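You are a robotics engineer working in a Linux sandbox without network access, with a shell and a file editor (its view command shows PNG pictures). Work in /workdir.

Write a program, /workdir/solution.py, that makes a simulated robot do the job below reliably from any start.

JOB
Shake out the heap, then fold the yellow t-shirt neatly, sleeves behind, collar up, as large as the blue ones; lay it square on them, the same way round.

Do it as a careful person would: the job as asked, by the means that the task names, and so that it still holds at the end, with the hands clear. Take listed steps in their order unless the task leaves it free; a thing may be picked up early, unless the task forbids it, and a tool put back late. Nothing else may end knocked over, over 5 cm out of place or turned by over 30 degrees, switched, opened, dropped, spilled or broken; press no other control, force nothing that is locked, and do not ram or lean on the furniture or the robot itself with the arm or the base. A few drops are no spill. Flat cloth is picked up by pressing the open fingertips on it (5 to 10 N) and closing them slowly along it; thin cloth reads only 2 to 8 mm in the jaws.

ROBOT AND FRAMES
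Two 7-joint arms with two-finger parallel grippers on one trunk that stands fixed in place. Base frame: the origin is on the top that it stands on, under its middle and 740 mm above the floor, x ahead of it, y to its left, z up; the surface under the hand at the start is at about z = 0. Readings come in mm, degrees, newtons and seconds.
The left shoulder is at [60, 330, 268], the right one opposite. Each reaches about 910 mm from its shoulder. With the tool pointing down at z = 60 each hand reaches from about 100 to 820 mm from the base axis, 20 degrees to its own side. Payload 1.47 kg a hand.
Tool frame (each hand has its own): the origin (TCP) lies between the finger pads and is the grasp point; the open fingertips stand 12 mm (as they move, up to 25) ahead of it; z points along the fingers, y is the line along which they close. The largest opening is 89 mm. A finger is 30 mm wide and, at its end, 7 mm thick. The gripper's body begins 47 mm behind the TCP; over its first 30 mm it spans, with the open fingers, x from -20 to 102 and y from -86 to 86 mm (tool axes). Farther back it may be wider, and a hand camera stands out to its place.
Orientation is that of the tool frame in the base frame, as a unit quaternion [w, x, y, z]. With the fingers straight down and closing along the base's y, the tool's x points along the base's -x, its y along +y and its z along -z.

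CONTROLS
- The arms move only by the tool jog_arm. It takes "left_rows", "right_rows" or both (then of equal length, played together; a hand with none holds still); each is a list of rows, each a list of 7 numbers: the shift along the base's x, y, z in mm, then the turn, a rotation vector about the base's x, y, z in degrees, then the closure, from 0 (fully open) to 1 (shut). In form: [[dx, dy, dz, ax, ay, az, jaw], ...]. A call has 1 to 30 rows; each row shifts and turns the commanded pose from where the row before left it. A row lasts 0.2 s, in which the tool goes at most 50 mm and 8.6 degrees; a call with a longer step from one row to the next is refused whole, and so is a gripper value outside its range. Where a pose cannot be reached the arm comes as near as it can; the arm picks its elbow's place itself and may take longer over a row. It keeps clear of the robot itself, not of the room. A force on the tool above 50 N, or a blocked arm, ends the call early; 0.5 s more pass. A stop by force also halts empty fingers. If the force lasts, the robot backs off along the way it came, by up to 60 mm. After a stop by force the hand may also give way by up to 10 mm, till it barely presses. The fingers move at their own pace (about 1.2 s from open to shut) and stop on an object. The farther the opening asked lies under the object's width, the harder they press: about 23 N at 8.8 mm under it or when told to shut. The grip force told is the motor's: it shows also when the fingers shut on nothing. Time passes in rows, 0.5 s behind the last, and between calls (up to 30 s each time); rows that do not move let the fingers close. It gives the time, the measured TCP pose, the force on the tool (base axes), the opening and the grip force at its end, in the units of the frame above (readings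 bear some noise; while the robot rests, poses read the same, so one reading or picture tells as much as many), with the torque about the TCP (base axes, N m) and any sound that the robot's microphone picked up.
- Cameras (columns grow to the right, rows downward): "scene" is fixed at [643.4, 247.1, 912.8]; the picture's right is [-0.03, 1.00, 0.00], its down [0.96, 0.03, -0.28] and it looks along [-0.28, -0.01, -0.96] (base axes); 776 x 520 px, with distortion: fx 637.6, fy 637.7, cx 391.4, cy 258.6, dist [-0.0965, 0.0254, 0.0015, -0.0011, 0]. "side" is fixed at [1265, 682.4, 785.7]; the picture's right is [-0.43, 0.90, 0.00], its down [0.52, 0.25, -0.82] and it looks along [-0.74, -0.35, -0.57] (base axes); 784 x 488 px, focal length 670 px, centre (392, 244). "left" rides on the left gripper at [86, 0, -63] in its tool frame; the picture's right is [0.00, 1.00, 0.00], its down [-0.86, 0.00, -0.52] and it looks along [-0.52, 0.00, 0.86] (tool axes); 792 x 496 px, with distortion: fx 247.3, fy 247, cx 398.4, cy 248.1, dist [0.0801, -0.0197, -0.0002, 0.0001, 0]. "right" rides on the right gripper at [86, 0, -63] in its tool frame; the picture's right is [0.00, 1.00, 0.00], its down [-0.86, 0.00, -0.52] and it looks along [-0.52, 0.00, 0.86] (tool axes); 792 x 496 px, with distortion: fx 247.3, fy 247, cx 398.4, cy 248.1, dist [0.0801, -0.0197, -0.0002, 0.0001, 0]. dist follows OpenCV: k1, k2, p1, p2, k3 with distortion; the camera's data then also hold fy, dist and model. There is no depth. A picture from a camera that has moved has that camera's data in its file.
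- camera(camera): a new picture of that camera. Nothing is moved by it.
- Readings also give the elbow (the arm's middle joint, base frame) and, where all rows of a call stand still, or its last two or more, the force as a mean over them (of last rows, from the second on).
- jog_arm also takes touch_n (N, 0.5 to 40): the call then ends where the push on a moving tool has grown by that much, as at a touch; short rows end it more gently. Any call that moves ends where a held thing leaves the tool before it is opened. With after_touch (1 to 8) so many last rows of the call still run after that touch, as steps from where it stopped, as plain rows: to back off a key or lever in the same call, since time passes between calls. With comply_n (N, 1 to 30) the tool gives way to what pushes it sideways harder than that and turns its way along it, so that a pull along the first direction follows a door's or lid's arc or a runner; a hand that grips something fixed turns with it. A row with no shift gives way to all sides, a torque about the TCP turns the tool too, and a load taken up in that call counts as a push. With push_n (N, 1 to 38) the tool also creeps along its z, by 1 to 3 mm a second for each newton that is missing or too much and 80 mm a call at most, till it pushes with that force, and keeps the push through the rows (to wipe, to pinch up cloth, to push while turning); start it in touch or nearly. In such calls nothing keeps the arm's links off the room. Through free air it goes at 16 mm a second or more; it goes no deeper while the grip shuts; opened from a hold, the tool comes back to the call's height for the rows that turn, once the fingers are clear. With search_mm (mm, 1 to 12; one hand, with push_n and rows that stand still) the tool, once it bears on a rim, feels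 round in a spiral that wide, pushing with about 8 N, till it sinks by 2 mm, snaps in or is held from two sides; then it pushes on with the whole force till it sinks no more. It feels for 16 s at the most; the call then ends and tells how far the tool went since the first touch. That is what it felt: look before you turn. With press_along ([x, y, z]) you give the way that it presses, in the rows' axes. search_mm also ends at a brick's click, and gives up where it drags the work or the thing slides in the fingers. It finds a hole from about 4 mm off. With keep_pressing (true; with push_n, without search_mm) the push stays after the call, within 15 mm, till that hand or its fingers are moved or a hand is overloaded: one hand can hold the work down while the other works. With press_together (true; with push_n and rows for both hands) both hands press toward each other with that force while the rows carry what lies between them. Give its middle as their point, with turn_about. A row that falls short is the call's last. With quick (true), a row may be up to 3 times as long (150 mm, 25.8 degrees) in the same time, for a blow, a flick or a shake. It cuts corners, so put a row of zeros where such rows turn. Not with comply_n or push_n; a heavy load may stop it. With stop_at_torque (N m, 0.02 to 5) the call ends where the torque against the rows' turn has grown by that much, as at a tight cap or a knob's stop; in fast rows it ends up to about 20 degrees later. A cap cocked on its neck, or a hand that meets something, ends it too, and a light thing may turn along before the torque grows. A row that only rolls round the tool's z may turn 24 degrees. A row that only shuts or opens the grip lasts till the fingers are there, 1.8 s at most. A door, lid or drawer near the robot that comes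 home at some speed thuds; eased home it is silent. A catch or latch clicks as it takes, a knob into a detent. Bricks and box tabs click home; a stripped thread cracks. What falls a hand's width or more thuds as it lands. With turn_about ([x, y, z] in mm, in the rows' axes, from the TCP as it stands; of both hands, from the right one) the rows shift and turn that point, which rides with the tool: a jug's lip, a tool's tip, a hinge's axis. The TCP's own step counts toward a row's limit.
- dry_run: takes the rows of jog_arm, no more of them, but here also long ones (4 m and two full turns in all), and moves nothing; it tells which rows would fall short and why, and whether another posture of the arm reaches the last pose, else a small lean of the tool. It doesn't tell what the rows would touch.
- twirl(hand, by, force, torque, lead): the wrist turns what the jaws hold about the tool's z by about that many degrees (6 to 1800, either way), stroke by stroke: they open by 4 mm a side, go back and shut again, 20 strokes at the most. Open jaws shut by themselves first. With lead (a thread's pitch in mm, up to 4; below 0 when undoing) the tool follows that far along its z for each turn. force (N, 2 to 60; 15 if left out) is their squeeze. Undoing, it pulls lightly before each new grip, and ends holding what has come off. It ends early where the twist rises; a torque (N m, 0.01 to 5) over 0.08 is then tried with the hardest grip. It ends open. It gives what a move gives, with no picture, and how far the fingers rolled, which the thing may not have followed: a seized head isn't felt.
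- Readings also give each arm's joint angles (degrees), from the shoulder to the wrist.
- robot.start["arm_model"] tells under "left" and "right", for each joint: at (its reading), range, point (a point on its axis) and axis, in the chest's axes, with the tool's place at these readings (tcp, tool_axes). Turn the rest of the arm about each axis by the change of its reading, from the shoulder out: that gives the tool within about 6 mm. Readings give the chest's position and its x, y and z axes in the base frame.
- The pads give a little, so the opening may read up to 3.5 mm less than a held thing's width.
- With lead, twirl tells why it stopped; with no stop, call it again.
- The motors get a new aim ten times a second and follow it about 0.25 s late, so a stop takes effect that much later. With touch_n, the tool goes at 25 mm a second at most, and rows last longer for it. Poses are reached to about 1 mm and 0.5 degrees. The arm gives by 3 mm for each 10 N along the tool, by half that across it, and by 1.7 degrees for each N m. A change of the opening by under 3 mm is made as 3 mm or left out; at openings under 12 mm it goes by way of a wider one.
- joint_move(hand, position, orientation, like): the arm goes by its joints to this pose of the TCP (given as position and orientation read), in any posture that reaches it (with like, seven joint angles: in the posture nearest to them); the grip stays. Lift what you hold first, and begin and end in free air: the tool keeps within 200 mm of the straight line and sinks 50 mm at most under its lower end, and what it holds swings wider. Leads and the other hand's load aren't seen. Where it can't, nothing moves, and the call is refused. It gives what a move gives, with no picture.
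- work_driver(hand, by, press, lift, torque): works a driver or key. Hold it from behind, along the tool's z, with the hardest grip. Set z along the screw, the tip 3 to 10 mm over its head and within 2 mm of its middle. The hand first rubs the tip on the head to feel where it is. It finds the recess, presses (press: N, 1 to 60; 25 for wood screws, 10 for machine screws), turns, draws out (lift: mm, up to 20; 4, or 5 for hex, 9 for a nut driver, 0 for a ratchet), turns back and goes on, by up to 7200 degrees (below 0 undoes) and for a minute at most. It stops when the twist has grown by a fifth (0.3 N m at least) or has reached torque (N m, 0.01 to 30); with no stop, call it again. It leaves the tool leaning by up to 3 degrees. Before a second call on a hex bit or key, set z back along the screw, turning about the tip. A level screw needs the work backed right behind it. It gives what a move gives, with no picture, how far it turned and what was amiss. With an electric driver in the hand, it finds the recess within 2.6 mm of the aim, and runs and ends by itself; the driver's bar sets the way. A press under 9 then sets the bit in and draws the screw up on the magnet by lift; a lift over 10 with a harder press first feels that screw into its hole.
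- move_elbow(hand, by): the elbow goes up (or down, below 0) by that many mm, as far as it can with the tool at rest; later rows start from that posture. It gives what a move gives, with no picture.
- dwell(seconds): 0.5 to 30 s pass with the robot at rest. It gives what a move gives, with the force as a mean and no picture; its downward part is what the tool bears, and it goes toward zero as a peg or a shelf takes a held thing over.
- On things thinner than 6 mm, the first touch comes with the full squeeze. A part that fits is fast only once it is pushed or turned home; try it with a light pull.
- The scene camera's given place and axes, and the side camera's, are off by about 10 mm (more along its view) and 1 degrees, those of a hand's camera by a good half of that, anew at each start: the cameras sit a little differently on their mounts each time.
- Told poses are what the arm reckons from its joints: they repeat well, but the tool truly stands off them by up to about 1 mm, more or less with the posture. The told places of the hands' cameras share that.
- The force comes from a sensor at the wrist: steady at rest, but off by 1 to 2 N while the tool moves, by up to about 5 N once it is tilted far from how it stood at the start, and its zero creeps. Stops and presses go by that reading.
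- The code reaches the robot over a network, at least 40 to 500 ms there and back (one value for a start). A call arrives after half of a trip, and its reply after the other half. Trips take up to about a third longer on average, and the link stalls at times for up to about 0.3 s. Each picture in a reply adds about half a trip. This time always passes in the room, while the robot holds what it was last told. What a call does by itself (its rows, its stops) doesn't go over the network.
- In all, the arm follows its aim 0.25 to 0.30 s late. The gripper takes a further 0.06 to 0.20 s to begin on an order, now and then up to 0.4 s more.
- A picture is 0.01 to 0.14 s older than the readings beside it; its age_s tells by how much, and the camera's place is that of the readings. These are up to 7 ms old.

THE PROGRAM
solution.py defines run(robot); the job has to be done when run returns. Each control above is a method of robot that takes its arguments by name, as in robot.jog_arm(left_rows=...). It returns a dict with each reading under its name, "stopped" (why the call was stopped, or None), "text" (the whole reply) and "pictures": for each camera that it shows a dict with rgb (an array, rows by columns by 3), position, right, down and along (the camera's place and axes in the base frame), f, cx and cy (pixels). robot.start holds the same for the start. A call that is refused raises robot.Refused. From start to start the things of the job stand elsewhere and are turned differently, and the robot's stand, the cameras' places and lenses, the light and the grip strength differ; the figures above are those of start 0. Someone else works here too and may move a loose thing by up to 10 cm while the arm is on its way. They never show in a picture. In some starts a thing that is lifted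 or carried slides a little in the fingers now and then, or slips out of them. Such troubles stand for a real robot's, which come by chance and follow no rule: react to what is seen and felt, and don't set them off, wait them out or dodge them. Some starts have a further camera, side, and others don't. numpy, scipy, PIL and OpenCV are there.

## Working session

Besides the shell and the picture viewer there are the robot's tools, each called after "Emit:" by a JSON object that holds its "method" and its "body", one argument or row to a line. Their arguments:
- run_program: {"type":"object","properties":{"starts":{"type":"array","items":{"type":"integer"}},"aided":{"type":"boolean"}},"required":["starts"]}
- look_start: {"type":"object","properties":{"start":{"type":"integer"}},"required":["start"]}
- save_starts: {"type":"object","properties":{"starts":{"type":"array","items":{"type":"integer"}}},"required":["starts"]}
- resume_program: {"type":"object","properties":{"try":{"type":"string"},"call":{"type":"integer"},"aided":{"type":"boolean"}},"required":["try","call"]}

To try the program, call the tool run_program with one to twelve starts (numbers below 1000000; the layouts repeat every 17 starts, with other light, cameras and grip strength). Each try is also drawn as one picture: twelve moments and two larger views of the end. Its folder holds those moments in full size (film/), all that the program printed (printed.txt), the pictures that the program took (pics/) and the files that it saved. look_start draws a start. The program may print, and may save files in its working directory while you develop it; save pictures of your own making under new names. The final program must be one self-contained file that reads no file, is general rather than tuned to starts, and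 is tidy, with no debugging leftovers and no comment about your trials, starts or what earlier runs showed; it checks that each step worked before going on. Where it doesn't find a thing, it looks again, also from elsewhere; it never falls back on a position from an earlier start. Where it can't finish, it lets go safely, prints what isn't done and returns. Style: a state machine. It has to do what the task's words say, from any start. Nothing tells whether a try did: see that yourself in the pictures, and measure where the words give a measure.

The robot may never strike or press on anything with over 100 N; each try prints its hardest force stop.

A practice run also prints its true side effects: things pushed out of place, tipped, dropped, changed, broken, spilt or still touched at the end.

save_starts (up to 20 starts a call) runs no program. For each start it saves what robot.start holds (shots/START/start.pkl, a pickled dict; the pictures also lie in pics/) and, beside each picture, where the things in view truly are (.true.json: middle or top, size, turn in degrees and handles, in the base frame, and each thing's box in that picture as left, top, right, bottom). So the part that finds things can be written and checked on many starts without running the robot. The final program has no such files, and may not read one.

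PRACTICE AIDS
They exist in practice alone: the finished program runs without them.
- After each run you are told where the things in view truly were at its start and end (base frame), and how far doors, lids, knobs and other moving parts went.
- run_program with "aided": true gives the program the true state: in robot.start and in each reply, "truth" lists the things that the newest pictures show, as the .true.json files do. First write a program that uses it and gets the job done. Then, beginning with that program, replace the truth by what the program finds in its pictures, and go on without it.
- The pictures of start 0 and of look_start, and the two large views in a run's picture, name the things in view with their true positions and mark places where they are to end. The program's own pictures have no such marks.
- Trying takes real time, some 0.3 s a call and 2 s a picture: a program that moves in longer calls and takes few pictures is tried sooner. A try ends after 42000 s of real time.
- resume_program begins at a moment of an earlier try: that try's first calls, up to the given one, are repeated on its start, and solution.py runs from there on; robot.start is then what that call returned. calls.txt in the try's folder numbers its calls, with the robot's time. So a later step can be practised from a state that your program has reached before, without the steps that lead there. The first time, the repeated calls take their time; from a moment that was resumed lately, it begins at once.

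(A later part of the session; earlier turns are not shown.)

```bash
cd /workdir && cat src/a_geom.py src/b_arm.py
```

```text
import base64
import contextlib
import itertools
from enum import Enum

import cv2
import numpy as np
from scipy import ndimage as ndi
from scipy.optimize import least_squares
from scipy.spatial.transform import Rotation

HANDS = ("left", "right")
UP = np.array([0.0, 0.0, 1.0])
CORNERS = np.array([(-1, -1), (1, -1), (1, 1), (-1, 1)])


class Trouble(Exception):
    """A step did not work; the state machine looks again and goes on from what it sees."""


class NoWay(Trouble):
    """The arms cannot do a step where the shirt lies."""


class Unfinished(Exception):
    """The job cannot be finished."""


# ---------------------------------------------------------------- geometry

def other(hand):
    return "left" if hand == "right" else "right"


def norm(v):
    return np.linalg.norm(v, axis=-1)


def unit(v):
    v = np.asarray(v, float)
    return v / np.maximum(norm(v), 1e-9)[..., None]


def heading(degrees):
    """The level unit vector at this angle from the base's x."""
    a = np.radians(degrees)
    return np.stack([np.cos(a), np.sin(a), 0 * a], -1)


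def bearing(v):
    return np.degrees(np.arctan2(v[..., 1], v[..., 0]))


def wrap(degrees):
    return (degrees + 180) % 360 - 180


def at_height(p, z):
    return np.array([p[0], p[1], z], float)


def spin(rotvec):
    """Rotation matrices of rotation vectors (radians)."""
    rotvec = np.asarray(rotvec, float)
    return Rotation.from_rotvec(rotvec.reshape(-1, 3)).as_matrix().reshape(rotvec.shape + (3,))


def turn_between(a, b):
    """The rotation vectors that take frames a to frames b."""
    m = b @ np.swapaxes(a, -1, -2)
    return Rotation.from_matrix(m.reshape(-1, 3, 3)).as_rotvec().reshape(m.shape[:-1])


def tool_down(yaw, lean=0.0, toward=0.0):
    """Fingers down with the tool's x at this yaw, then leant so that they point toward a bearing."""
    x = heading(yaw)
    frame = np.stack([x, np.cross(-UP, x), 0 * x - UP], -1)
    return spin(np.radians(lean)[..., None] * np.cross(-UP, heading(toward))) @ frame


def segment_distance(p, a, b):
    a, b = np.asarray(a, float), np.asarray(b, float)
    t = np.clip((p - a) @ (b - a) / max((b - a) @ (b - a), 1e-9), 0, 1)
    return norm(p - a - t[..., None] * (b - a))


class Frame:
    """Level axes of a shirt: up points to its collar, side to the right of that. May stand for many at once."""

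    def __init__(self, origin, angle):
        self.origin, self.angle = np.asarray(origin, float) * [1, 1, 0], angle
        self.up, self.side = heading(angle), heading(angle - 90)

    def __getitem__(self, index):
        return Frame(self.origin[index], self.angle[index])

    def at(self, local):
        """The places of points given as (side, up)."""
        local = np.asarray(local, float)
        origin = self.origin if local.ndim == 1 else self.origin[..., None, :]
        return origin + local @ np.stack([self.side, self.up], -2)

    def local(self, points):
        offset = points - self.origin
        return np.stack([(offset * self.side).sum(-1), (offset * self.up).sum(-1)], -1)


class Box(Frame):
    """A folded shirt or a pile of them, with its origin in the middle; the size is width and length."""

    def __init__(self, origin, angle, size, height=0.0):
        super().__init__(origin, angle)
        self.size, self.height = np.array(size, float), height

    def __getitem__(self, index):
        return Box(self.origin[index], self.angle[index], self.size, self.height)

    def facing(self, angle):
        """The same rectangle, with that one of its four edges up which is nearest to the angle."""
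        quarters = round(wrap(angle - self.angle) / 90)
        return Box(self.origin, self.angle + 90 * quarters, np.roll(self.size, quarters), self.height)

    def toward(self, goal, share):
        """Where it is after a share of the arc to the goal, turning evenly about one point."""
        turn, chord = wrap(goal.angle - self.angle), goal.origin - self.origin
        length = norm(chord) * share * np.sinc(share * turn / 360) / np.sinc(turn / 360)
        shift = length[..., None] * heading(bearing(chord) + (share - 1) * turn / 2)
        return Box(self.origin + shift, self.angle + share * turn, self.size)

    def outside(self, points):
        beyond = np.abs(self.local(points)) - self.size / 2
        return norm(np.maximum(beyond, 0)) + np.minimum(beyond.max(-1), 0)

    def corners(self, margin=0.0):
        return self.at(CORNERS * (self.size / 2 + margin))


class View:
    """A picture with its camera's data."""

    def __init__(self, picture):
        self.rgb = picture["rgb"]
        self.position = np.array(picture["position"], float)
        self.axes = np.array([picture["right"], picture["down"], picture["along"]], float)
        self.lens = np.array([[picture["f"], 0, picture["cx"]],
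                              [0, picture.get("fy", picture["f"]), picture["cy"]], [0, 0, 1.0]])
        self.dist = np.array(picture.get("dist", np.zeros(5)), float)

    def pixels(self, local):
        """Pixels of points given in the camera's axes; far outside the picture where not in view."""
        z = np.maximum(local[..., 2], 1e-3)
        x, y = local[..., 0] / z, local[..., 1] / z
        r2 = np.minimum(x * x + y * y, 100)
        (fx, _, cx), (_, fy, cy) = self.lens[:2]
        k1, k2, p1, p2, k3 = self.dist
        gain = 1 + r2 * (k1 + r2 * (k2 + r2 * k3))
        u = fx * (x * gain + 2 * p1 * x * y + p2 * (r2 + 2 * x * x)) + cx
        v = fy * (y * gain + p1 * (r2 + 2 * y * y) + 2 * p2 * x * y) + cy
        ahead = (local[..., 2] > 1) & (r2 < 1.1 * (cx * cx + cy * cy) / fx ** 2 + 0.1)
        return np.where(ahead[..., None], np.stack([u, v], -1), -999).astype(np.float32)

    def project(self, points):
        return self.pixels((points - self.position) @ self.axes.T)

    def holds(self, pixels):
        return ((pixels > 2) & (pixels < np.array(self.rgb.shape[1::-1]) - 3)).all(-1)


# ---------------------------------------------------------------- the arms and the room

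# Spheres round the right arm standing upright: link, place from the shoulder, radius. The left is its mirror image.
LINK_SPHERES = np.array([
    (0, 0, 0, -225, 54), (0, 0, 0, -150, 46), (0, 0, 0, -70, 46), (0, 0, 15, 0, 50),
    (1, 0, 75, 0, 52), (1, 0, 80, 65, 50), (1, 0, 65, 135, 52), (1, 0, 0, 155, 48),
    (2, 10, 0, 225, 48), (2, 52, 15, 293, 48), (2, 52, -30, 293, 48),
    (3, 52, -80, 293, 48), (3, 15, -80, 345, 48), (3, -25, -60, 390, 48), (3, -25, 0, 400, 47),
    (4, -25, 0, 470, 44), (4, -25, -50, 555, 40), (4, -25, -55, 635, 42),
    (5, -25, 0, 635, 45), (5, -101, 0, 625, 48), (5, -101, 0, 700, 46)], float)
# A hand's place is that of its shut fingertips, this far ahead of the TCP.
TIP = 25.0
# Spheres round the gripper and its camera, in tool axes from the fingertips.
TOOL_SPHERES = np.array([(0, 0, -155, 52), (0, 0, -110, 48), (0, 52, -73, 30), (0, -52, -73, 30),
                         (86, 0, -88, 24), (-45, 0, -115, 25), (0, 0, -35, 22)], float)
RADII = np.r_[LINK_SPHERES[:, 4], TOOL_SPHERES[:, 3]]
SHOULDER, WRIST, GRIPPER = 8, 17, len(LINK_SPHERES)   # where these parts end or begin among the spheres
FLOOR_GRACE = np.r_[[999] * SHOULDER, [12] * (GRIPPER - SHOULDER), 12, 12, 32, 32, 12, 12, 999]
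POLE = [((0, 0, 0), (0, 0, 60), 50), ((45, 0, 100), (-100, 0, 100), 32),
        ((-5, 0, 120), (-160, 0, 780), 24), ((-110, -25, 825), (-110, 25, 825), 75)]
STRAIGHT_ELBOW = 26.0
TUCKED = np.array([0, -42, 0, 156, 0, 66, 0])     # joint angles with the arm drawn in
TABLE_LENGTH, TABLE_DEPTH = 1430.0, 810.0
SHELF_DEPTH, SHELF_HEIGHT, SHELF_MARGIN = 300.0, 678.0, 30.0


class Arm:
    """Kinematics of one arm, for many postures at once (radians)."""

    def __init__(self, model, chest, mirrored):
        self.at = np.radians(model["at"])
        self.limits = np.radians(model["range"])
        self.points = np.array(model["point"]) + chest
        self.axes = unit(model["axis"])
        self.base = at_height(self.points[0], 0)
        self.tool = Rotation.from_matrix(np.array(model["tool_axes"]).T).as_matrix()
        self.tip = np.array(model["tcp"]) + chest + TIP * self.tool[:, 2]
        self.cross = np.array([np.cross(np.eye(3), a) for a in self.axes])
        self.cross2 = self.cross @ self.cross
        turns, shifts = self.chain(np.zeros((1, 7)))
        link = LINK_SPHERES[:, 0].astype(int)
        upright = self.points[0] + LINK_SPHERES[:, 1:4] * [1, -1 if mirrored else 1, 1]
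        self.link = np.r_[link, np.full(len(TOOL_SPHERES), 6)]
        self.centres = np.r_[np.einsum("sab,sa->sb", turns[0, link], upright - shifts[0, link]),
                             self.tip + TOOL_SPHERES[:, :3] @ self.tool.T]

    def chain(self, q):
        d = (q - self.at)[..., None, None]
        turns = np.eye(3) + np.sin(d) * self.cross + (1 - np.cos(d)) * self.cross2
        shifts = self.points[..., None] - turns @ self.points[..., None]
        for j in range(1, 7):
            shifts[:, j] = shifts[:, j - 1] + turns[:, j - 1] @ shifts[:, j]
            turns[:, j] = turns[:, j - 1] @ turns[:, j]
        return turns, shifts[..., 0]

    def pose(self, q):
        turns, shifts = self.chain(q)
        return turns[:, 6] @ self.tip + shifts[:, 6], turns[:, 6] @ self.tool

    def spheres(self, q):
        turns, shifts = self.chain(q)
        return np.einsum("nsab,sb->nsa", turns[:, self.link], self.centres) + shifts[:, self.link]

    def plain(self, q):
        """Whether a joint move can be trusted to end in these postures: the wrist is well ahead of the first axis."""
        wrist = self.spheres(q)[:, WRIST + 1] - self.base
        return (q[:, 1] > -1.0) & ((wrist * heading(np.degrees(q[:, 0] * self.axes[0, 2]))).sum(1) > 110)

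    def follow(self, q, position, frame, steps):
        """Go toward tool poses with the least joint motion, as the arm's controller does. Also gives the miss."""
        for _ in range(steps):
            turns, shifts = self.chain(q)
            tip = turns[:, 6] @ self.tip + shifts[:, 6]
            axes = (turns @ self.axes[..., None])[..., 0]
            levers = tip[:, None] - (turns @ self.points[..., None])[..., 0] - shifts
            jacobian = np.concatenate([np.cross(axes, levers), 200 * axes], 2)
            m = frame @ np.swapaxes(turns[:, 6] @ self.tool, 1, 2)
            twist = np.stack([m[:, 2, 1] - m[:, 1, 2], m[:, 0, 2] - m[:, 2, 0], m[:, 1, 0] - m[:, 0, 1]], 1) / 2
            angle = np.arctan2(norm(twist), (np.einsum("nii->n", m) - 1) / 2)
            error = np.c_[position - tip, 200 * unit(twist) * angle[:, None]]
            gram = np.swapaxes(jacobian, 1, 2) @ jacobian + 30 * np.eye(6)
            dq = (jacobian @ np.linalg.solve(gram, error[..., None]))[..., 0]
            dq *= np.minimum(1, 0.5 / np.maximum(np.abs(dq).max(1), 1e-9))[:, None]
            q = np.clip(q + dq, self.limits[:, 0], self.limits[:, 1])
        return q, norm(error)

    def postures(self, position, frame, swivel):
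        """An elbow-up posture for each tool pose, with the elbow swung out by about so much. Also gives the miss."""
        wrist = position - 272 * frame[:, :, 2] - self.points[0]
        around = np.arctan2(wrist[:, 1], wrist[:, 0])
        reach = np.clip(norm(wrist) - 50, 120, 620)
        hand = self.axes[0, 2]
        q = np.zeros((len(position), 7))
        q[:, 2] = swivel
        q[:, 0] = hand * around - 0.7 * q[:, 2]
        q[:, 3] = 0.4 + np.arccos((reach ** 2 - 298 ** 2 - 351 ** 2) / (2 * 298 * 351))
        q[:, 1] = np.arctan2(norm(wrist[:, :2]), wrist[:, 2]) - 0.5 * q[:, 3]
        q[:, 5] = np.pi - q[:, 1] - q[:, 3]
        twist = turn_between(self.pose(q)[1], frame)
        q[:, 6] = -hand * twist[:, 2]
        return self.follow(np.clip(q, self.limits[:, 0], self.limits[:, 1]), position, frame, 14)


class Room:
    """The table, with a wall and shelves along one side, a wall at one end and a fan off the other."""

    def __init__(self, angle, end, wall):
        self.axes = np.array([heading(angle), heading(angle + 90), UP])   # to the free end, to the wall, up
        self.end, self.wall = end, wall
        self.pile = None

    def on_table(self, points):
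        """How far inside the table's outline the points lie."""
        u, v = points @ self.axes[0] - self.end, points @ self.axes[1] - self.wall
        return np.minimum(np.minimum(-u, u + TABLE_LENGTH), np.minimum(-v, v + TABLE_DEPTH))

    def from_walls(self, points):
        return np.minimum(self.wall - points @ self.axes[1], points @ self.axes[0] - self.end + TABLE_LENGTH)

    def ground(self, points):
        """The height at which cloth would lie at these points: it drapes down from the pile."""
        if self.pile is None:
            return 0 * points[..., 0]
        return self.pile.height * np.clip(0.85 - self.pile.outside(points) / 50, 0, 1)

    def gaps(self, centres):
        """The gap between each sphere of an arm and the nearest fixed thing."""
        u, v, z = np.moveaxis(centres @ self.axes.T - [self.end, self.wall, 0], -1, 0)
        beside, below = np.maximum(-SHELF_DEPTH - v, 0), np.maximum(SHELF_HEIGHT - z, 0)
        shelf = np.sqrt(beside ** 2 + below ** 2 + np.maximum(u - 10, 0) ** 2)
        along = np.maximum(np.minimum(np.abs(u + 215), np.abs(u + TABLE_LENGTH - 215)) - 25, 0)
        bracket = np.sqrt(along ** 2 + np.maximum(-255 - v, 0) ** 2 + np.maximum(SHELF_HEIGHT - 25 - z, 0) ** 2)
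        fan = np.sqrt((u - 470) ** 2 + (v + 420) ** 2 + (z - 250) ** 2) - 260
        gap = np.minimum.reduce([shelf - SHELF_MARGIN, bracket - SHELF_MARGIN / 2, fan, -v, u + TABLE_LENGTH])
        for a, b, radius in POLE:
            gap = np.minimum(gap, segment_distance(centres, a, b) - radius)
        floor = np.hypot(z - self.ground(centres), np.minimum(self.on_table(centres), 0))
        return np.minimum(gap, floor + FLOOR_GRACE) - RADII


def sphere_gaps(a, a_radii, b, b_radii):
    """For each sphere of a, the gap to the nearest of b."""
    squares = (a * a).sum(-1)[..., None] + (b * b).sum(-1)[..., None, :] - 2 * a @ np.swapaxes(b, -1, -2)
    return (np.sqrt(np.maximum(squares, 0)) - b_radii).min(-1) - a_radii


def sag(frame, opening):
    """How far the lowest corner of the fingertips of a leaning hand lies under their middle."""
    return np.abs(frame[..., 2, :2]) @ [15, opening / 2 + 4]


def easy_lean(away):
    """How far the tool had best lean outward at points this far from its arm's foot: more where high or far."""
    radius, z = norm(away[..., :2]), away[..., 2]
    return np.maximum(np.clip((z - 200) * 0.22, 0, 75) * np.clip((radius - 220) / 250, 0, 1),
                      np.clip((np.hypot(radius, 0.5 * z) - 660) * 0.27, 0, 70))


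class Planner:
    """Finds postures and paths that keep the arms off the room, the pole and each other."""

    def __init__(self, arms, room):
        self.arms, self.room = arms, room
        self.rng = np.random.default_rng(0)
        # What stays of an arm wherever it is moved aside: its column and the room round its shoulder.
        rank = np.arange(len(RADII))
        column = np.where(rank[:, None] < 4, UP * (45 + 70 * rank[:, None]),
                          55 * heading(60.0 * rank) + UP * (270 + 60 * ((rank[:, None] - 4) // 6)))
        self.columns = {hand: arm.base + column for hand, arm in arms.items()}

    def clearance(self, hand, q, others=None):
        """The least gap in each posture; others are the other arm's spheres."""
        centres = self.arms[hand].spheres(q)
        gap = self.room.gaps(centres)[:, 4:].min(1)
        own = sphere_gaps(centres[:, WRIST:], RADII[WRIST:], centres[:, :SHOULDER + 1], RADII[:SHOULDER + 1])
        gap = np.minimum(gap, own.min(1) + 5)
        if others is not None:
            gap = np.minimum(gap, sphere_gaps(centres, RADII, others, RADII).min(1))
        return gap

    def strain(self, hand, q, miss, others=None):
        """Under 1 for a posture with room to spare, over 10 for one that will not do."""
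        limits = self.arms[hand].limits
        spare = np.degrees(np.minimum(q - limits[:, 0], limits[:, 1] - q)).min(1)
        spare = np.minimum(spare, (np.degrees(q[:, 3]) - STRAIGHT_ELBOW) / 2)
        gap = self.clearance(hand, q, others)
        return (np.maximum(40 - gap, 0) / 9) ** 2 + (np.maximum(10 - spare, 0) / 2.5) ** 2 + np.maximum(miss - 3, 0)

    def roll(self, hand, q, positions, frames, others=None):
        """Follow key poses (paths, keys, ...) from postures q. Gives the worst strain and the postures at the keys."""
        arm = self.arms[hand]
        worst = np.zeros(len(q))
        visited = [q]
        for k in range(1, positions.shape[1]):
            shift, turn = positions[:, k] - positions[:, k - 1], turn_between(frames[:, k - 1], frames[:, k])
            parts = int(np.clip(max(np.median(norm(shift)) / 70, np.median(norm(turn)) / 0.3), 0, 7)) + 1
            for t in np.arange(1, parts + 1) / parts:
                q, miss = arm.follow(q, positions[:, k - 1] + t * shift, spin(t * turn) @ frames[:, k - 1], 3)
                near = others if others is None or others.ndim == 2 else others[k - 1] + t * (others[k] - others[k - 1])
                worst = np.maximum(worst, self.strain(hand, q, miss, near))
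            visited.append(q)
        return worst, np.stack(visited, 1)

    def shape(self, hand, keys, others, rounds=7, count=72):
        """Choose the tool's frames along a path, within what each key allows, and the posture to begin in."""
        arm = self.arms[hand]
        positions = np.array([key.position for key in keys])
        yaws = np.array([key.yaw for key in keys])
        loose = np.array([[key.roll, key.pitch, key.swing] for key in keys])
        wanted = np.array([key.frame() for key in keys])
        easy = easy_lean(positions - arm.base)[:, None] * heading(bearing(positions - arm.base) - 90)
        mean = np.clip(np.einsum("kab,ka->kb", tool_down(yaws), easy), -loose, loose)
        spread = np.minimum(loose, 50) * 0.5
        best = None
        for attempt in range(rounds):
            drift = self.rng.normal(size=(count, 1, 3)) * 0.7 + self.rng.normal(size=(count, len(keys), 3)) * 0.6
            drift[:8] = 0
            offsets = np.clip(mean + spread * drift, -loose, loose)
            if best is not None:
                offsets[0] = best[3]
            axes = np.radians(offsets[..., None, :]) * tool_down(yaws)
            frames = spin(axes[..., 2]) @ spin(axes[..., 0] + axes[..., 1]) @ wanted
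            if best is None:
                q, miss = arm.postures(np.tile(positions[0], (count, 1)), frames[:, 0], 0.55 * self.rng.normal(size=count))
            else:
                q = best[2][0] + 0.25 * self.rng.normal(size=(count, 7)) * (np.arange(count) > 0)[:, None]
                q, miss = arm.follow(q, positions[0], frames[:, 0], 7)
            worst, visited = self.roll(hand, q, np.tile(positions, (count, 1, 1)), frames, others)
            worst += np.maximum(miss - 3, 0) + 30 * ~arm.plain(q)
            cost = (worst + 1.5 * ((offsets / np.maximum(loose, 1)) ** 2).mean(1).sum(1)
                    + 0.25 * np.abs(np.diff(visited, axis=1)).max(2).sum(1) + 0.3 * np.abs(visited[:, 0, 2]))
            order = np.argsort(cost)
            best = worst[order[0]], frames[order[0]], visited[order[0]], offsets[order[0]], cost[order[0]]
            mean = offsets[order[:8]].mean(0)
            spread = 0.5 * spread + 0.6 * offsets[order[:8]].std(0)
            if (attempt >= 2 and best[0] < 0.7) or (attempt >= 2 and best[0] > 400 / attempt):
                break
        return Course(hand, keys, best[1], best[2], best[0], best[4])

    def tucked(self, hand):
        """A posture with the arm drawn in and turned to where it has room."""
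        q = np.radians(TUCKED + self.rng.normal(size=(12, 7)) * [50, 5, 5, 4, 5, 10, 30])
        return q[(self.clearance(hand, q, self.columns[other(hand)]) + 99 * self.arms[hand].plain(q)).argmax()]

    def route(self, hand, start, goal, others, floor):
        """Postures that lead from start to goal by straight joint moves, the hand staying above floor.
        Among the postures tried on the way are some with the arm tucked in, to turn past the pole."""
        arm = self.arms[hand]
        ends = np.array([start, goal])
        at_ends = self.clearance(hand, ends, others)
        floor = min(floor, arm.pose(ends)[0][:, 2].min() - 15)

        def roomy(q):
            """Only near a tight start or goal may the arm be as tight as there."""
            least = (at_ends - 3 + 25 * np.abs(q[:, None] - ends).max(2)).min(1)
            return self.clearance(hand, q, others) > np.minimum(least, 22)

        def free(a, b):
            q = (a[:, None] + np.linspace(0, 1, 22)[:, None] * (b - a)[:, None]).reshape(-1, 7)
            ok = roomy(q) & (arm.pose(q)[0][:, 2] > floor)
            return ok.reshape(len(a), -1).all(1)

        if free(ends[:1], ends[1:])[0]:
            return [goal]
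        trees = [[[start]], [[goal]]]
        for attempt in range(14):
            mix = self.rng.uniform(-0.1, 1.1, size=(150, 7))
            via = start + mix * (goal - start) + self.rng.normal(size=(150, 7)) * (0.2 + 0.06 * attempt)
            if attempt:
                via[:60, 1:6] = np.radians(TUCKED[1:6] + self.rng.normal(size=(60, 5)) * [12, 12, 9, 15, 20])
                via[:30, 0] = ends[np.arange(30) % 2, 0] + 0.15 * self.rng.normal(size=30)
            via = np.clip(via, arm.limits[:, 0] + 0.1, arm.limits[:, 1] - 0.1)
            via = via[roomy(via) & arm.plain(via)]
            if not len(via):
                continue
            links = []
            for tree in trees:
                tips = np.array([branch[-1] for branch in tree])
                nearest = np.abs(via[:, None] - tips).max(2).argmin(1)
                links.append((nearest, free(tips[nearest], via)))
            both = np.flatnonzero(links[0][1] & links[1][1])
            if len(both):
                paths = [trees[0][links[0][0][i]] + [via[i]] + trees[1][links[1][0][i]][::-1] for i in both]
                path = min(paths, key=lambda path: np.abs(np.diff(path, axis=0)).max(1).sum())
                short = [start]
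                while len(path) > 1:
                    reached = free(np.tile(path[0], (len(path) - 1, 1)), np.array(path[1:]))
                    path = path[1 + max(np.flatnonzero(reached), default=0):]
                    short.append(path[0])
                return short[1:]
            for tree, (nearest, ok) in zip(trees, links):
                tree += [tree[nearest[i]] + [via[i]] for i in np.flatnonzero(ok)[:25]]
        return None


class Key:
    """A key point of a hand's path. The tool points down at a yaw and leans along a level vector, in degrees.
    The planner may add as much turn about the tool's x (roll), y (pitch) and z (swing) as given."""

    def __init__(self, position, yaw, roll, pitch, swing, lean=0 * UP):
        self.position, self.yaw = np.array(position, float), float(yaw)
        self.roll, self.pitch, self.swing, self.lean = roll, pitch, swing, lean

    def frame(self):
        return tool_down(self.yaw, norm(self.lean), bearing(self.lean))


class Course:
    """A planned path: its keys with the tool's frame and the arm's posture at each."""

    def __init__(self, hand, keys, frames, postures, strain, cost):
        self.hand, self.frames, self.postures, self.strain, self.cost = hand, frames, postures, strain, cost
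        self.positions = np.array([key.position for key in keys]) + sag(frames, 0.0)[:, None] * UP

    def pose(self, index):
        """The tool's pose at a key, or part of the way on to the next."""
        key, share = int(index), index % 1
        if not share:
            return self.positions[key], self.frames[key]
        return (self.positions[key] + share * (self.positions[key + 1] - self.positions[key]),
                spin(share * turn_between(self.frames[key], self.frames[key + 1])) @ self.frames[key])
```

```bash
cd /workdir && cat src/c_body.py src/d_sight.py
```

```text
# ---------------------------------------------------------------- the controls

WIDEST = 89.0
CAMERA_PLACE = np.array([86.0, 0.0, -63.0 - TIP])
CAMERA_AXES = np.array([[0, 1, 0], [-0.857, 0, -0.515], [-0.515, 0, 0.857]])
# The outline of an open finger as its hand's camera sees it, from the middle of its pad.
FINGER_OUTLINE = np.array([(-14.8, 0.4, -18), (-14.8, 0.4, 12), (14.8, 0.4, 12), (14.8, 8.3, 12), (14.8, 8.5, -4)])


def camera_shift(view, opening):
    """How far a hand's camera sits off its told place, in its own axes, by where the dark fingers show."""
    corners = FINGER_OUTLINE + [0, opening / 2, -TIP]
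    points = np.concatenate([np.linspace(a, b, 8)[1:-1] for a, b in zip(corners, corners[1:])])
    along = np.repeat(np.diff(corners, axis=0), 6, 0)
    local = (np.r_[points, points * [1, -1, 1]] - CAMERA_PLACE) @ CAMERA_AXES.T
    outward = unit(np.cross(np.r_[along, -along * [1, -1, 1]] @ CAMERA_AXES.T, local))
    shade, shift = np.log(view.rgb.mean(2, dtype=np.float32) + 10), np.zeros(3)
    for step, reach in ((2.5, 2.5), (0.8, 1.0), (0.25, 0.6)):
        shifts = shift + step * np.array(list(itertools.product(range(-7, 8), repeat=3)))
        smooth = cv2.GaussianBlur(shade, (0, 0), reach)
        beside, on = (cv2.remap(smooth, view.pixels(local - shifts[:, None] + d * outward), None, cv2.INTER_LINEAR)
                      for d in (reach, -reach))
        contrast = np.tanh(beside - on).mean(1)
        shift = shifts[contrast.argmax()]
    return shift * (contrast.max() > 0.3)


def each(value, hand):
    return value[hand] if isinstance(value, dict) else value


def poses(courses, index):
    return {hand: course.pose(index) for hand, course in courses.items()}


class Body:
    """The robot's controls with its newest readings."""

    def __init__(self, robot):
        self.robot, self.now = robot, robot.start
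        chest = np.array(robot.start["chest position"], float)
        self.arms = {hand: Arm(robot.start["arm_model"][hand], chest, hand == "left") for hand in HANDS}
        self.opening = {hand: WIDEST for hand in HANDS}
        self.camera_shifts = {hand: camera_shift(View(robot.start["pictures"][hand]), robot.start[hand + "_width"])
                              for hand in HANDS}

    def call(self, control, **arguments):
        self.now = getattr(self.robot, control)(**arguments)
        return self.now

    def look(self, camera):
        view = View(self.robot.camera(camera=camera)["pictures"][camera])
        view.position += self.camera_shifts.get(camera, np.zeros(3)) @ view.axes
        return view

    def pose(self, hand):
        w, x, y, z = self.now[hand + "_orientation"]
        frame = Rotation.from_quat([x, y, z, w]).as_matrix()
        return self.now[hand + "_position"] + TIP * frame[:, 2], frame

    def posture(self, hand):
        return np.radians(self.now[hand + "_joint angles"])

    def spheres(self, hand):
        return self.arms[hand].spheres(self.posture(hand)[None])[0]

    def width(self, hand):
        return self.now[hand + "_width"]

    def swing(self, hand, goal, splits=3):
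        """Go straight by the joints to a posture, in pieces that keep the tool near a straight line."""
        start = self.posture(hand)
        if np.abs(goal - start).max() < 0.02:
            return
        steps = np.linspace(0, 1, 13)[:, None]
        path, frames = self.arms[hand].pose(start + steps * (goal - start))
        direct = (segment_distance(path, path[0], path[-1]).max() < 150
                  and path[:, 2].min() > min(path[0, 2], path[-1, 2]) - 35)
        if (direct or not splits) and self.arms[hand].plain(goal[None])[0]:
            x, y, z, w = Rotation.from_matrix(frames[-1]).as_quat()
            with contextlib.suppress(self.robot.Refused):
                reply = self.call("joint_move", hand=hand, position=(path[-1] - TIP * frames[-1, :, 2]).tolist(),
                                  orientation=[float(w), float(x), float(y), float(z)],
                                  like=np.degrees(goal).tolist())
                if reply["stopped"]:
                    raise Trouble(f"the {hand} arm was stopped: {reply['stopped']}")
                return
        if not splits:
            Rows(self, [hand]).to({hand: (path[-1], frames[-1])}).play()
            return
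        self.swing(hand, (start + goal) / 2, splits - 1)
        if np.abs(self.posture(hand) - (start + goal) / 2).max() < 0.2:
            self.swing(hand, goal, splits - 1)


class Rows:
    """Rows for one hand or both, built from poses and then played."""

    def __init__(self, body, hands):
        self.body = body
        self.poses = {hand: body.pose(hand) for hand in hands}
        self.opening = {hand: body.opening[hand] for hand in hands}
        self.rows = {hand: [] for hand in hands}

    def to(self, poses, speed=240.0, opening=None, least=1):
        """Go to the poses at a speed in mm/s, the jaws going evenly to an opening, or each to its own."""
        shifts = {hand: place - self.poses[hand][0] - TIP * (frame - self.poses[hand][1])[:, 2]
                  for hand, (place, frame) in poses.items()}
        turns = {hand: np.degrees(turn_between(self.poses[hand][1], poses[hand][1])) for hand in poses}
        count = max(least, *(int(np.ceil(max(norm(shifts[hand]) * 5 / speed, norm(turns[hand]) / max(8.2, speed / 30))))
                             for hand in poses))
        for hand in poses:
            goal = self.opening[hand] if opening is None else each(opening, hand)
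            for gap in np.linspace(self.opening[hand], goal, count + 1)[1:]:
                self.rows[hand].append(np.r_[shifts[hand] / count, turns[hand] / count, 1 - gap / WIDEST])
            self.poses[hand], self.opening[hand] = poses[hand], goal
        return self

    def by(self, shift, speed=240.0, opening=None, least=1):
        """Shift all hands alike, or each by its own shift."""
        return self.to({hand: (place + each(shift, hand), frame) for hand, (place, frame) in self.poses.items()},
                       speed, opening, least)

    def along(self, courses, keys, speed):
        for key in keys:
            self.to(poses(courses, key), speed)
        return self

    def rest(self, count):
        return self.by(np.zeros(3), least=count)

    def play(self, **options):
        rows = {hand: np.array(rows) for hand, rows in self.rows.items()}
        for first in range(0, len(next(iter(rows.values()))), 30):
            part = {hand: rows[hand][first:first + 30] for hand in rows}
            if any(norm(r[:, :3]).max() > 49.9 or norm(r[:, 3:6]).max() > 8.5 for r in part.values()):
                options["quick"] = True
            reply = self.body.call("jog_arm", **{hand + "_rows": part[hand].tolist() for hand in part}, **options)
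            for hand in part:
                reached = part[hand][-1, 6] == part[hand][0, 6] or not reply["stopped"]
                self.body.opening[hand] = (1 - part[hand][-1, 6]) * WIDEST if reached else self.body.width(hand)
            if reply["stopped"] and "touch_n" not in options:
                raise Trouble(f"the move was stopped: {reply['stopped']}")
            if reply["stopped"]:
                return
        for hand, (place, _) in self.poses.items():
            if "push_n" not in options and norm(self.body.pose(hand)[0] - place) > 45:
                raise Trouble(f"the {hand} hand did not get where it was sent")


# ---------------------------------------------------------------- seeing

FINGER_SPHERES = np.array([(0, side * y, z - TIP, r) for side in (-1, 1)
                           for y, z, r in ((49, 3, 15), (50, -14, 17), (54, -32, 21), (72, -48, 24))]
                          + [(0, 0, -110, 44)], float)
POLE_SPHERES = np.array([(*(np.array(a) + t * np.subtract(b, a)), radius + 8) for a, b, radius in POLE
                         for t in np.linspace(0, 1, int(norm(np.subtract(b, a)) / radius) + 2)])


def tints(rgb, blur=0.8):
    """Warmth (yellow against blue), redness (red against green) and brightness of each pixel."""
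    smooth = cv2.GaussianBlur(rgb.astype(np.float32), (0, 0), blur) + 3
    red, green, blue = np.moveaxis(np.log(smooth), -1, 0)
    return (red + green) / 2 - blue, red - green, smooth.mean(2)


def yellowness(rgb):
    """Above 0 on the yellow shirt."""
    warmth, redness, brightness = tints(rgb)
    least = 0.54 - 0.14 * np.clip((35 - brightness) / 20, 0, 1)
    return np.minimum(warmth - least, np.minimum(redness + 0.05, 0.3 + 0.2 * warmth - redness) * 3)


def blueness(rgb):
    """Above 0 on the blue shirts."""
    warmth, redness, _ = tints(rgb, 1.2)
    return np.minimum(-0.09 - warmth, -0.1 - redness)


def grey_warmth(warmth, redness, brightness):
    """The warmth of grey things in a picture: the colder of its two peaks, grey and wood."""
    usable = (brightness > 45) & (brightness < 235) & (redness > -0.2)
    counts, edges = np.histogram(warmth[usable], bins=120, range=(-0.4, 0.8))
    counts, levels = np.sqrt(ndi.gaussian_filter1d(counts.astype(float), 2.5)), (edges[1:] + edges[:-1]) / 2
    wood = ndi.maximum_filter1d(np.r_[counts[27:], np.zeros(27)], 11)
    score = (counts + 0.05 * counts.max()) * (wood + 0.25 * counts.max()) * np.exp(-((levels - 0.04) / 0.3) ** 2)
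    return levels[score.argmax()]


def find_room(views, bases):
    """Fit the table's outline to the wood in the views; the walls are where no veined floor shows beyond it."""
    step = 6
    line = np.arange(-1410, 1411, step)
    cells = np.stack([*np.meshgrid(line, line, indexing="ij"), np.zeros((len(line),) * 2)], -1)
    wood, plain, veins = np.zeros((3,) + cells.shape[:2], np.float32)
    for view in views:
        warmth, redness, brightness = tints(view.rgb, 1.2)
        warmth = warmth - grey_warmth(warmth, redness, brightness)
        telling = (brightness > 35) & (warmth > -0.2) & (warmth < 0.8) & (redness > -0.25)
        votes = np.where(telling, np.where(warmth > 0.135, 1, -1), 0).astype(np.float32)
        shade = np.log(view.rgb.mean(2, dtype=np.float32) + 5)
        grain = np.abs(cv2.GaussianBlur(shade, (0, 0), 1.5) - cv2.GaussianBlur(shade, (0, 0), 4))
        grain = cv2.medianBlur(np.clip(grain * 3000, 0, 255).astype(np.uint8), 31).astype(np.float32)
        pixels = view.project(cells)
        votes = cv2.remap(votes, pixels, None, cv2.INTER_NEAREST) * (norm(cells - view.position) < 3 * view.position[2])
        wood += votes > 0
        plain += votes < 0
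        veins += (votes < 0) * cv2.remap(grain, pixels, None, cv2.INTER_NEAREST)
    score = np.where(wood > 0, 1, np.where(plain > 0, -0.6, 0)).astype(np.float32)
    fits = []
    for angle in np.arange(180.0):
        turned = cv2.warpAffine(score, cv2.getRotationMatrix2D((len(line) // 2,) * 2, -angle, 1), score.shape)
        inside = cv2.boxFilter(turned, -1, (int(TABLE_DEPTH / step), int(TABLE_LENGTH / step)),
                               normalize=False, borderType=cv2.BORDER_CONSTANT)
        for base in bases:
            inside[np.abs(line - base @ heading(angle)) > TABLE_LENGTH / 2 - 30] = -1e8
            inside[:, np.abs(line - base @ heading(angle + 90)) > TABLE_DEPTH / 2 - 30] = -1e8
        i, j = np.unravel_index(inside.argmax(), inside.shape)
        fits.append((inside[i, j], angle, line[i], line[j]))
    _, angle, middle_u, middle_v = max(fits)
    u, v = cells @ heading(angle) - middle_u, cells @ heading(angle + 90) - middle_v
    known = (plain > 0) & (wood == 0)

    def floor_share(beyond, beside):
        strip = known & (beyond > 30) & (beyond < 300) & beside
        return (veins[strip] > 25 * plain[strip]).sum() / (50 + strip.sum())

    side = np.sign(sum(s * (floor_share(s * u - TABLE_LENGTH / 2, np.abs(v) < 300)
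                            - floor_share(s * v - TABLE_DEPTH / 2, np.abs(u) < TABLE_LENGTH / 2)) for s in (1, -1))) or 1
    return Room(angle - 180 * (side < 0), side * middle_u + TABLE_LENGTH / 2, side * middle_v + TABLE_DEPTH / 2)


def unhidden(eye, points, spheres):
    """Whether each point can be seen from the eye past the spheres (x, y, z, radius). Eyes may be many."""
    rays = points - eye[..., None, :]
    length = norm(rays)[..., None]
    centres = spheres[..., :3] - eye[..., None, :]
    along = rays @ np.swapaxes(centres, -1, -2) / length
    nearest = np.clip(along, 0, length)
    squares = (centres ** 2).sum(-1)[..., None, :] - 2 * along * nearest + nearest ** 2
    return (squares > spheres[..., None, :, 3] ** 2).all(-1)


def with_radii(centres, radii):
    return np.concatenate([centres, np.broadcast_to(radii[:, None], centres.shape[:-1] + (1,))], -1)


def own_blinds(centres, position, frame):
    """The spheres of an arm that can stand before its own hand camera."""
    fingers = position[..., None, :] + FINGER_SPHERES[:, :3] @ np.swapaxes(frame, -1, -2)
    return np.concatenate([with_radii(centres[..., :WRIST, :], RADII[:WRIST] + 10),
                           with_radii(fingers, FINGER_SPHERES[:, 3])], -2)


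class Grid:
    """Level cells; columns run along the base's x, rows along its y."""

    def __init__(self, origin, step):
        self.origin, self.step = origin, step

    def index(self, points):
        return (np.asarray(points)[..., :2] - self.origin[:2]) / self.step

    def place(self, indices):
        indices = np.asarray(indices, float)
        return np.concatenate([self.origin[:2] + indices * self.step, 0 * indices[..., :1]], -1)

    def at(self, values, points):
        column, row = np.moveaxis(self.index(points), -1, 0)
        found = ndi.map_coordinates(values, [np.ravel(row), np.ravel(column)], order=1, mode="nearest")
        return found.reshape(row.shape)


class Chart(Grid):
    """A square as seen from above, put together from views, the most trusted first.
    What it shows is taken to lie at a height over the table or, if draped, over the table and the pile."""

    def __init__(self, centre, half, views, room, height, draped=True, step=2.0):
        super().__init__(at_height(centre, height) - [half, half, 0], step)
        line = np.arange(int(2 * half / step) // 5 * 5) * step
        self.cells = self.origin + np.stack([*np.meshgrid(line, line), np.zeros((len(line),) * 2)], -1)
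        self.cells[..., 2] += draped * room.ground(self.cells)
        self.near_table = room.on_table(self.cells) > -70
        self.source = np.full(self.cells.shape[:2], -1)
        self.layers = []
        coarse = self.cells[2::5, 2::5]
        for index, view in enumerate(views):
            pixels = view.project(self.cells)
            clear = unhidden(view.position, coarse.reshape(-1, 3), view.blinds).reshape(coarse.shape[:2])
            if view.position[2] > SHELF_HEIGHT:
                for level in (SHELF_HEIGHT, min(SHELF_HEIGHT + 200, view.position[2])):
                    crossing = coarse + (view.position - coarse) * level / view.position[2]
                    clear &= crossing @ room.axes[1] < room.wall - SHELF_DEPTH - 15
            seen = np.kron(clear, np.ones((5, 5), bool))
            seen &= view.holds(pixels)
            self.source[seen & (self.source < 0)] = index
            self.layers.append((view, pixels))

    def merged(self, measure, unknown=-1):
        """A measure of the pictures, laid out on the chart."""
        layers = [cv2.remap(measure(view.rgb), pixels, None, cv2.INTER_LINEAR) for view, pixels in self.layers]
        merged = np.full_like(layers[0], unknown)
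        for index, values in enumerate(layers):
            merged[self.source == index] = values[self.source == index]
        return merged

    def outline(self, colour, least=4000.0):
        """The outline of the largest patch of a colour, or None."""
        mask = largest_patch((self.merged(colour) > 0) & self.near_table)
        return Outline(self, mask) if mask.sum() * self.step ** 2 > least else None

    def hidden(self, points):
        """Whether no view shows these points."""
        return self.at(np.pad(self.source[1:-1, 1:-1] < 0, 1, constant_values=True).astype(float), points) > 0


def largest_patch(mask):
    labels, count = ndi.label(ndi.binary_opening(mask, iterations=1))
    if not count:
        return np.zeros_like(mask)
    return ndi.binary_fill_holes(labels == np.bincount(labels.ravel())[1:].argmax() + 1)


class Outline:
    """The outline of a patch on a grid: its rim in steps of about 8 mm, with the way inward at each."""

    def __init__(self, grid, mask):
        self.grid, self.mask = grid, mask
        self.area = mask.sum() * grid.step ** 2
        inner, outer = (cv2.distanceTransform(m.astype(np.uint8), cv2.DIST_L2, 5) for m in (mask, ~mask))
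        self.depth = (inner - outer - mask + 0.5) * grid.step
        stride = int(8 / grid.step)
        self.points = grid.place(np.argwhere(mask[::stride, ::stride])[:, ::-1] * stride)
        self.centre = self.points.mean(0)
        contour = max(cv2.findContours(mask.astype(np.uint8), cv2.RETR_EXTERNAL, cv2.CHAIN_APPROX_NONE)[0], key=len)
        line = ndi.gaussian_filter1d(grid.place(contour[::-1, 0]), 3.5 / grid.step, axis=0, mode="wrap")
        line = np.r_[line, line[:1]]
        along = np.r_[0, np.cumsum(norm(np.diff(line, axis=0)))]
        steps = np.linspace(0, along[-1], max(int(along[-1] / 8), 8), endpoint=False)
        self.rim = np.stack([np.interp(steps, along, column) for column in line.T], 1)
        self.inward = np.cross(UP, unit(ndi.gaussian_filter1d(self.rim, 2.2, axis=0, order=1, mode="wrap")))

    def inside(self, points):
        """How far inside the outline the points lie."""
        return self.grid.at(self.depth, points)

    def extent(self, start, direction):
        """How far the patch reaches from a point in a direction."""
        steps = np.arange(0, 400.0)
        return np.max(steps[self.inside(start + steps[:, None] * direction) > 0], initial=0)

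    def box(self, eye=None, height=0.0):
        """The rectangle along the patch's four edges. An eye beyond an edge also sees the flank under it."""
        angle = cv2.minAreaRect(self.rim[:, :2].astype(np.float32))[2]
        for _ in range(3):
            frame, edges, slopes = Frame(self.centre, angle), [], []
            for outward in heading(angle + np.array([-90.0, 0, 90, 180])):
                out, along = (self.rim - frame.origin) @ outward, (self.rim - frame.origin) @ np.cross(UP, outward)
                on_edge = (out > 0) & (np.abs(along - (along.max() + along.min()) / 2) < 0.36 * np.ptp(along))
                edges.append(np.percentile(out[on_edge], 60))
                slopes.append(np.polyfit(along[on_edge], out[on_edge], 1)[0])
                if eye is not None:
                    edges[-1] -= max((eye - frame.origin) @ outward - edges[-1], 0) * height / eye[2]
            angle -= np.degrees(np.median(slopes))
        right, top, left, bottom = edges
        return Box(frame.at([(right - left) / 2, (top - bottom) / 2]), frame.angle, [right + left, top + bottom], height)

    def features(self):
        """The shape as seen from each point of the rim, in that point's own axes."""
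        count = len(self.rim)
        axes = np.stack([self.inward, np.cross(self.inward, UP)], 1)
        steps = np.array([2, 4, 7, 12, 20, 34])
        steps = np.r_[steps, -steps]
        neighbours = self.rim[(np.arange(count)[:, None] + steps) % count] - self.rim[:, None]
        neighbours = neighbours @ np.swapaxes(axes, 1, 2) / (4.0 * np.abs(steps)[:, None])
        radii = np.repeat([45.0, 95, 170, 270, 390], 9)
        fan = heading(np.outer([34, 30, 26, 20, 15], np.arange(-4, 5)).ravel())[:, :2] * radii[:, None]
        around = np.tanh(self.inside(self.rim[:, None] + fan @ axes) / (0.3 * radii))
        middle = (axes @ (self.centre - self.rim)[..., None])[..., 0] / 120
        whole = np.tile([self.area / 4e4 - 2.7, count / 50 - 3.5], (count, 1))
        return np.c_[neighbours.reshape(count, -1), around, middle, whole].astype(np.float32)


# The right half of the flat shirt's outline, from the middle of the hem.
HEM, ARMPIT, CUFF, SLEEVE_TIP = (170, 0), (170, 265), (206, 260), (262, 340)
SHOULDER_TIP, NECK_SIDE, NAPE = (149, 427), (54, 473), (0, 462)
LENGTH = NECK_SIDE[1]


def pattern(folds=None):
    """Points round the flat shirt. Folds tell for each side (1, -1) that is folded in how far out the fold lies."""
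    halves = []
    for side in (1, -1):
        corners = [HEM, ARMPIT, CUFF, SLEEVE_TIP, SHOULDER_TIP]
        if folds and side in folds:
            corners = [(folds[side], 0), (folds[side], np.interp(folds[side], *zip(NECK_SIDE, SHOULDER_TIP)))]
        corners = np.array([(0, 0), *corners, NECK_SIDE, NAPE]) * [side, 1]
        halves += [np.linspace(a, b, int(norm(b - a) / 15) + 1, endpoint=False) for a, b in zip(corners, corners[1:])]
    return np.concatenate(halves)


def fit_pattern(outline, points, guesses):
    """The frame near one of the guesses in which the points lie best on the outline."""
    def depths(pose):
        return np.r_[outline.inside(Frame([pose[0], pose[1], 0], pose[2] / 3).at(points)), 0.3 * (pose - first)]

    fits = []
    for guess in guesses:
        pose = first = np.r_[guess.origin[:2], 3 * guess.angle]
        for scale in (40, 7):
            fit = least_squares(depths, pose, loss="cauchy", f_scale=scale, max_nfev=25,
                                jac=lambda p: np.stack([depths(p + d) - depths(p - d) for d in np.eye(3)], 1) / 2)
            pose = fit.x
        fits.append((fit.cost, pose))
    pose = min(fits, key=lambda fit: fit[0])[1]
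    return Frame([pose[0], pose[1], 0], pose[2] / 3)


def find_collar(views, frame, neck, height, play=24):
    """Look for the dark band of the front neckline under a point of the frame. Gives its contrast and its shift."""
    arc = np.radians(np.arange(-60, 61, 6.0))
    normal = np.stack([np.sin(arc), -np.cos(arc)], 1)
    shifts = np.stack(np.meshgrid(*[np.arange(-play, play + 1, 2.0)] * 2), -1).reshape(-1, 2)
    best = (0.0, np.zeros(2))
    for view in views:
        probes = frame.at(neck + 70 * normal[::4]) + height * UP
        pixels = view.project(probes)
        if not (unhidden(view.position, probes, view.blinds).all() and view.holds(pixels).all()):
            continue
        shade = np.log(cv2.GaussianBlur(view.rgb.mean(2, dtype=np.float32), (0, 0), 1.1) + 5)
        for radius in (50, 58, 66):
            rings = [np.add(neck, [0, radius - 64]) + shifts[:, None] + (radius + d) * normal for d in (-11, 0, 11)]
            inner, band, outer = (cv2.remap(shade, view.project(frame.at(ring) + height * UP), None, cv2.INTER_LINEAR)
                                  for ring in rings)
            contrast = np.clip(np.minimum(inner, outer) - band, -0.1, 0.12).mean(1)
            best = max(best, (contrast.max(), shifts[contrast.argmax()]), key=lambda found: found[0])
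    return best
```

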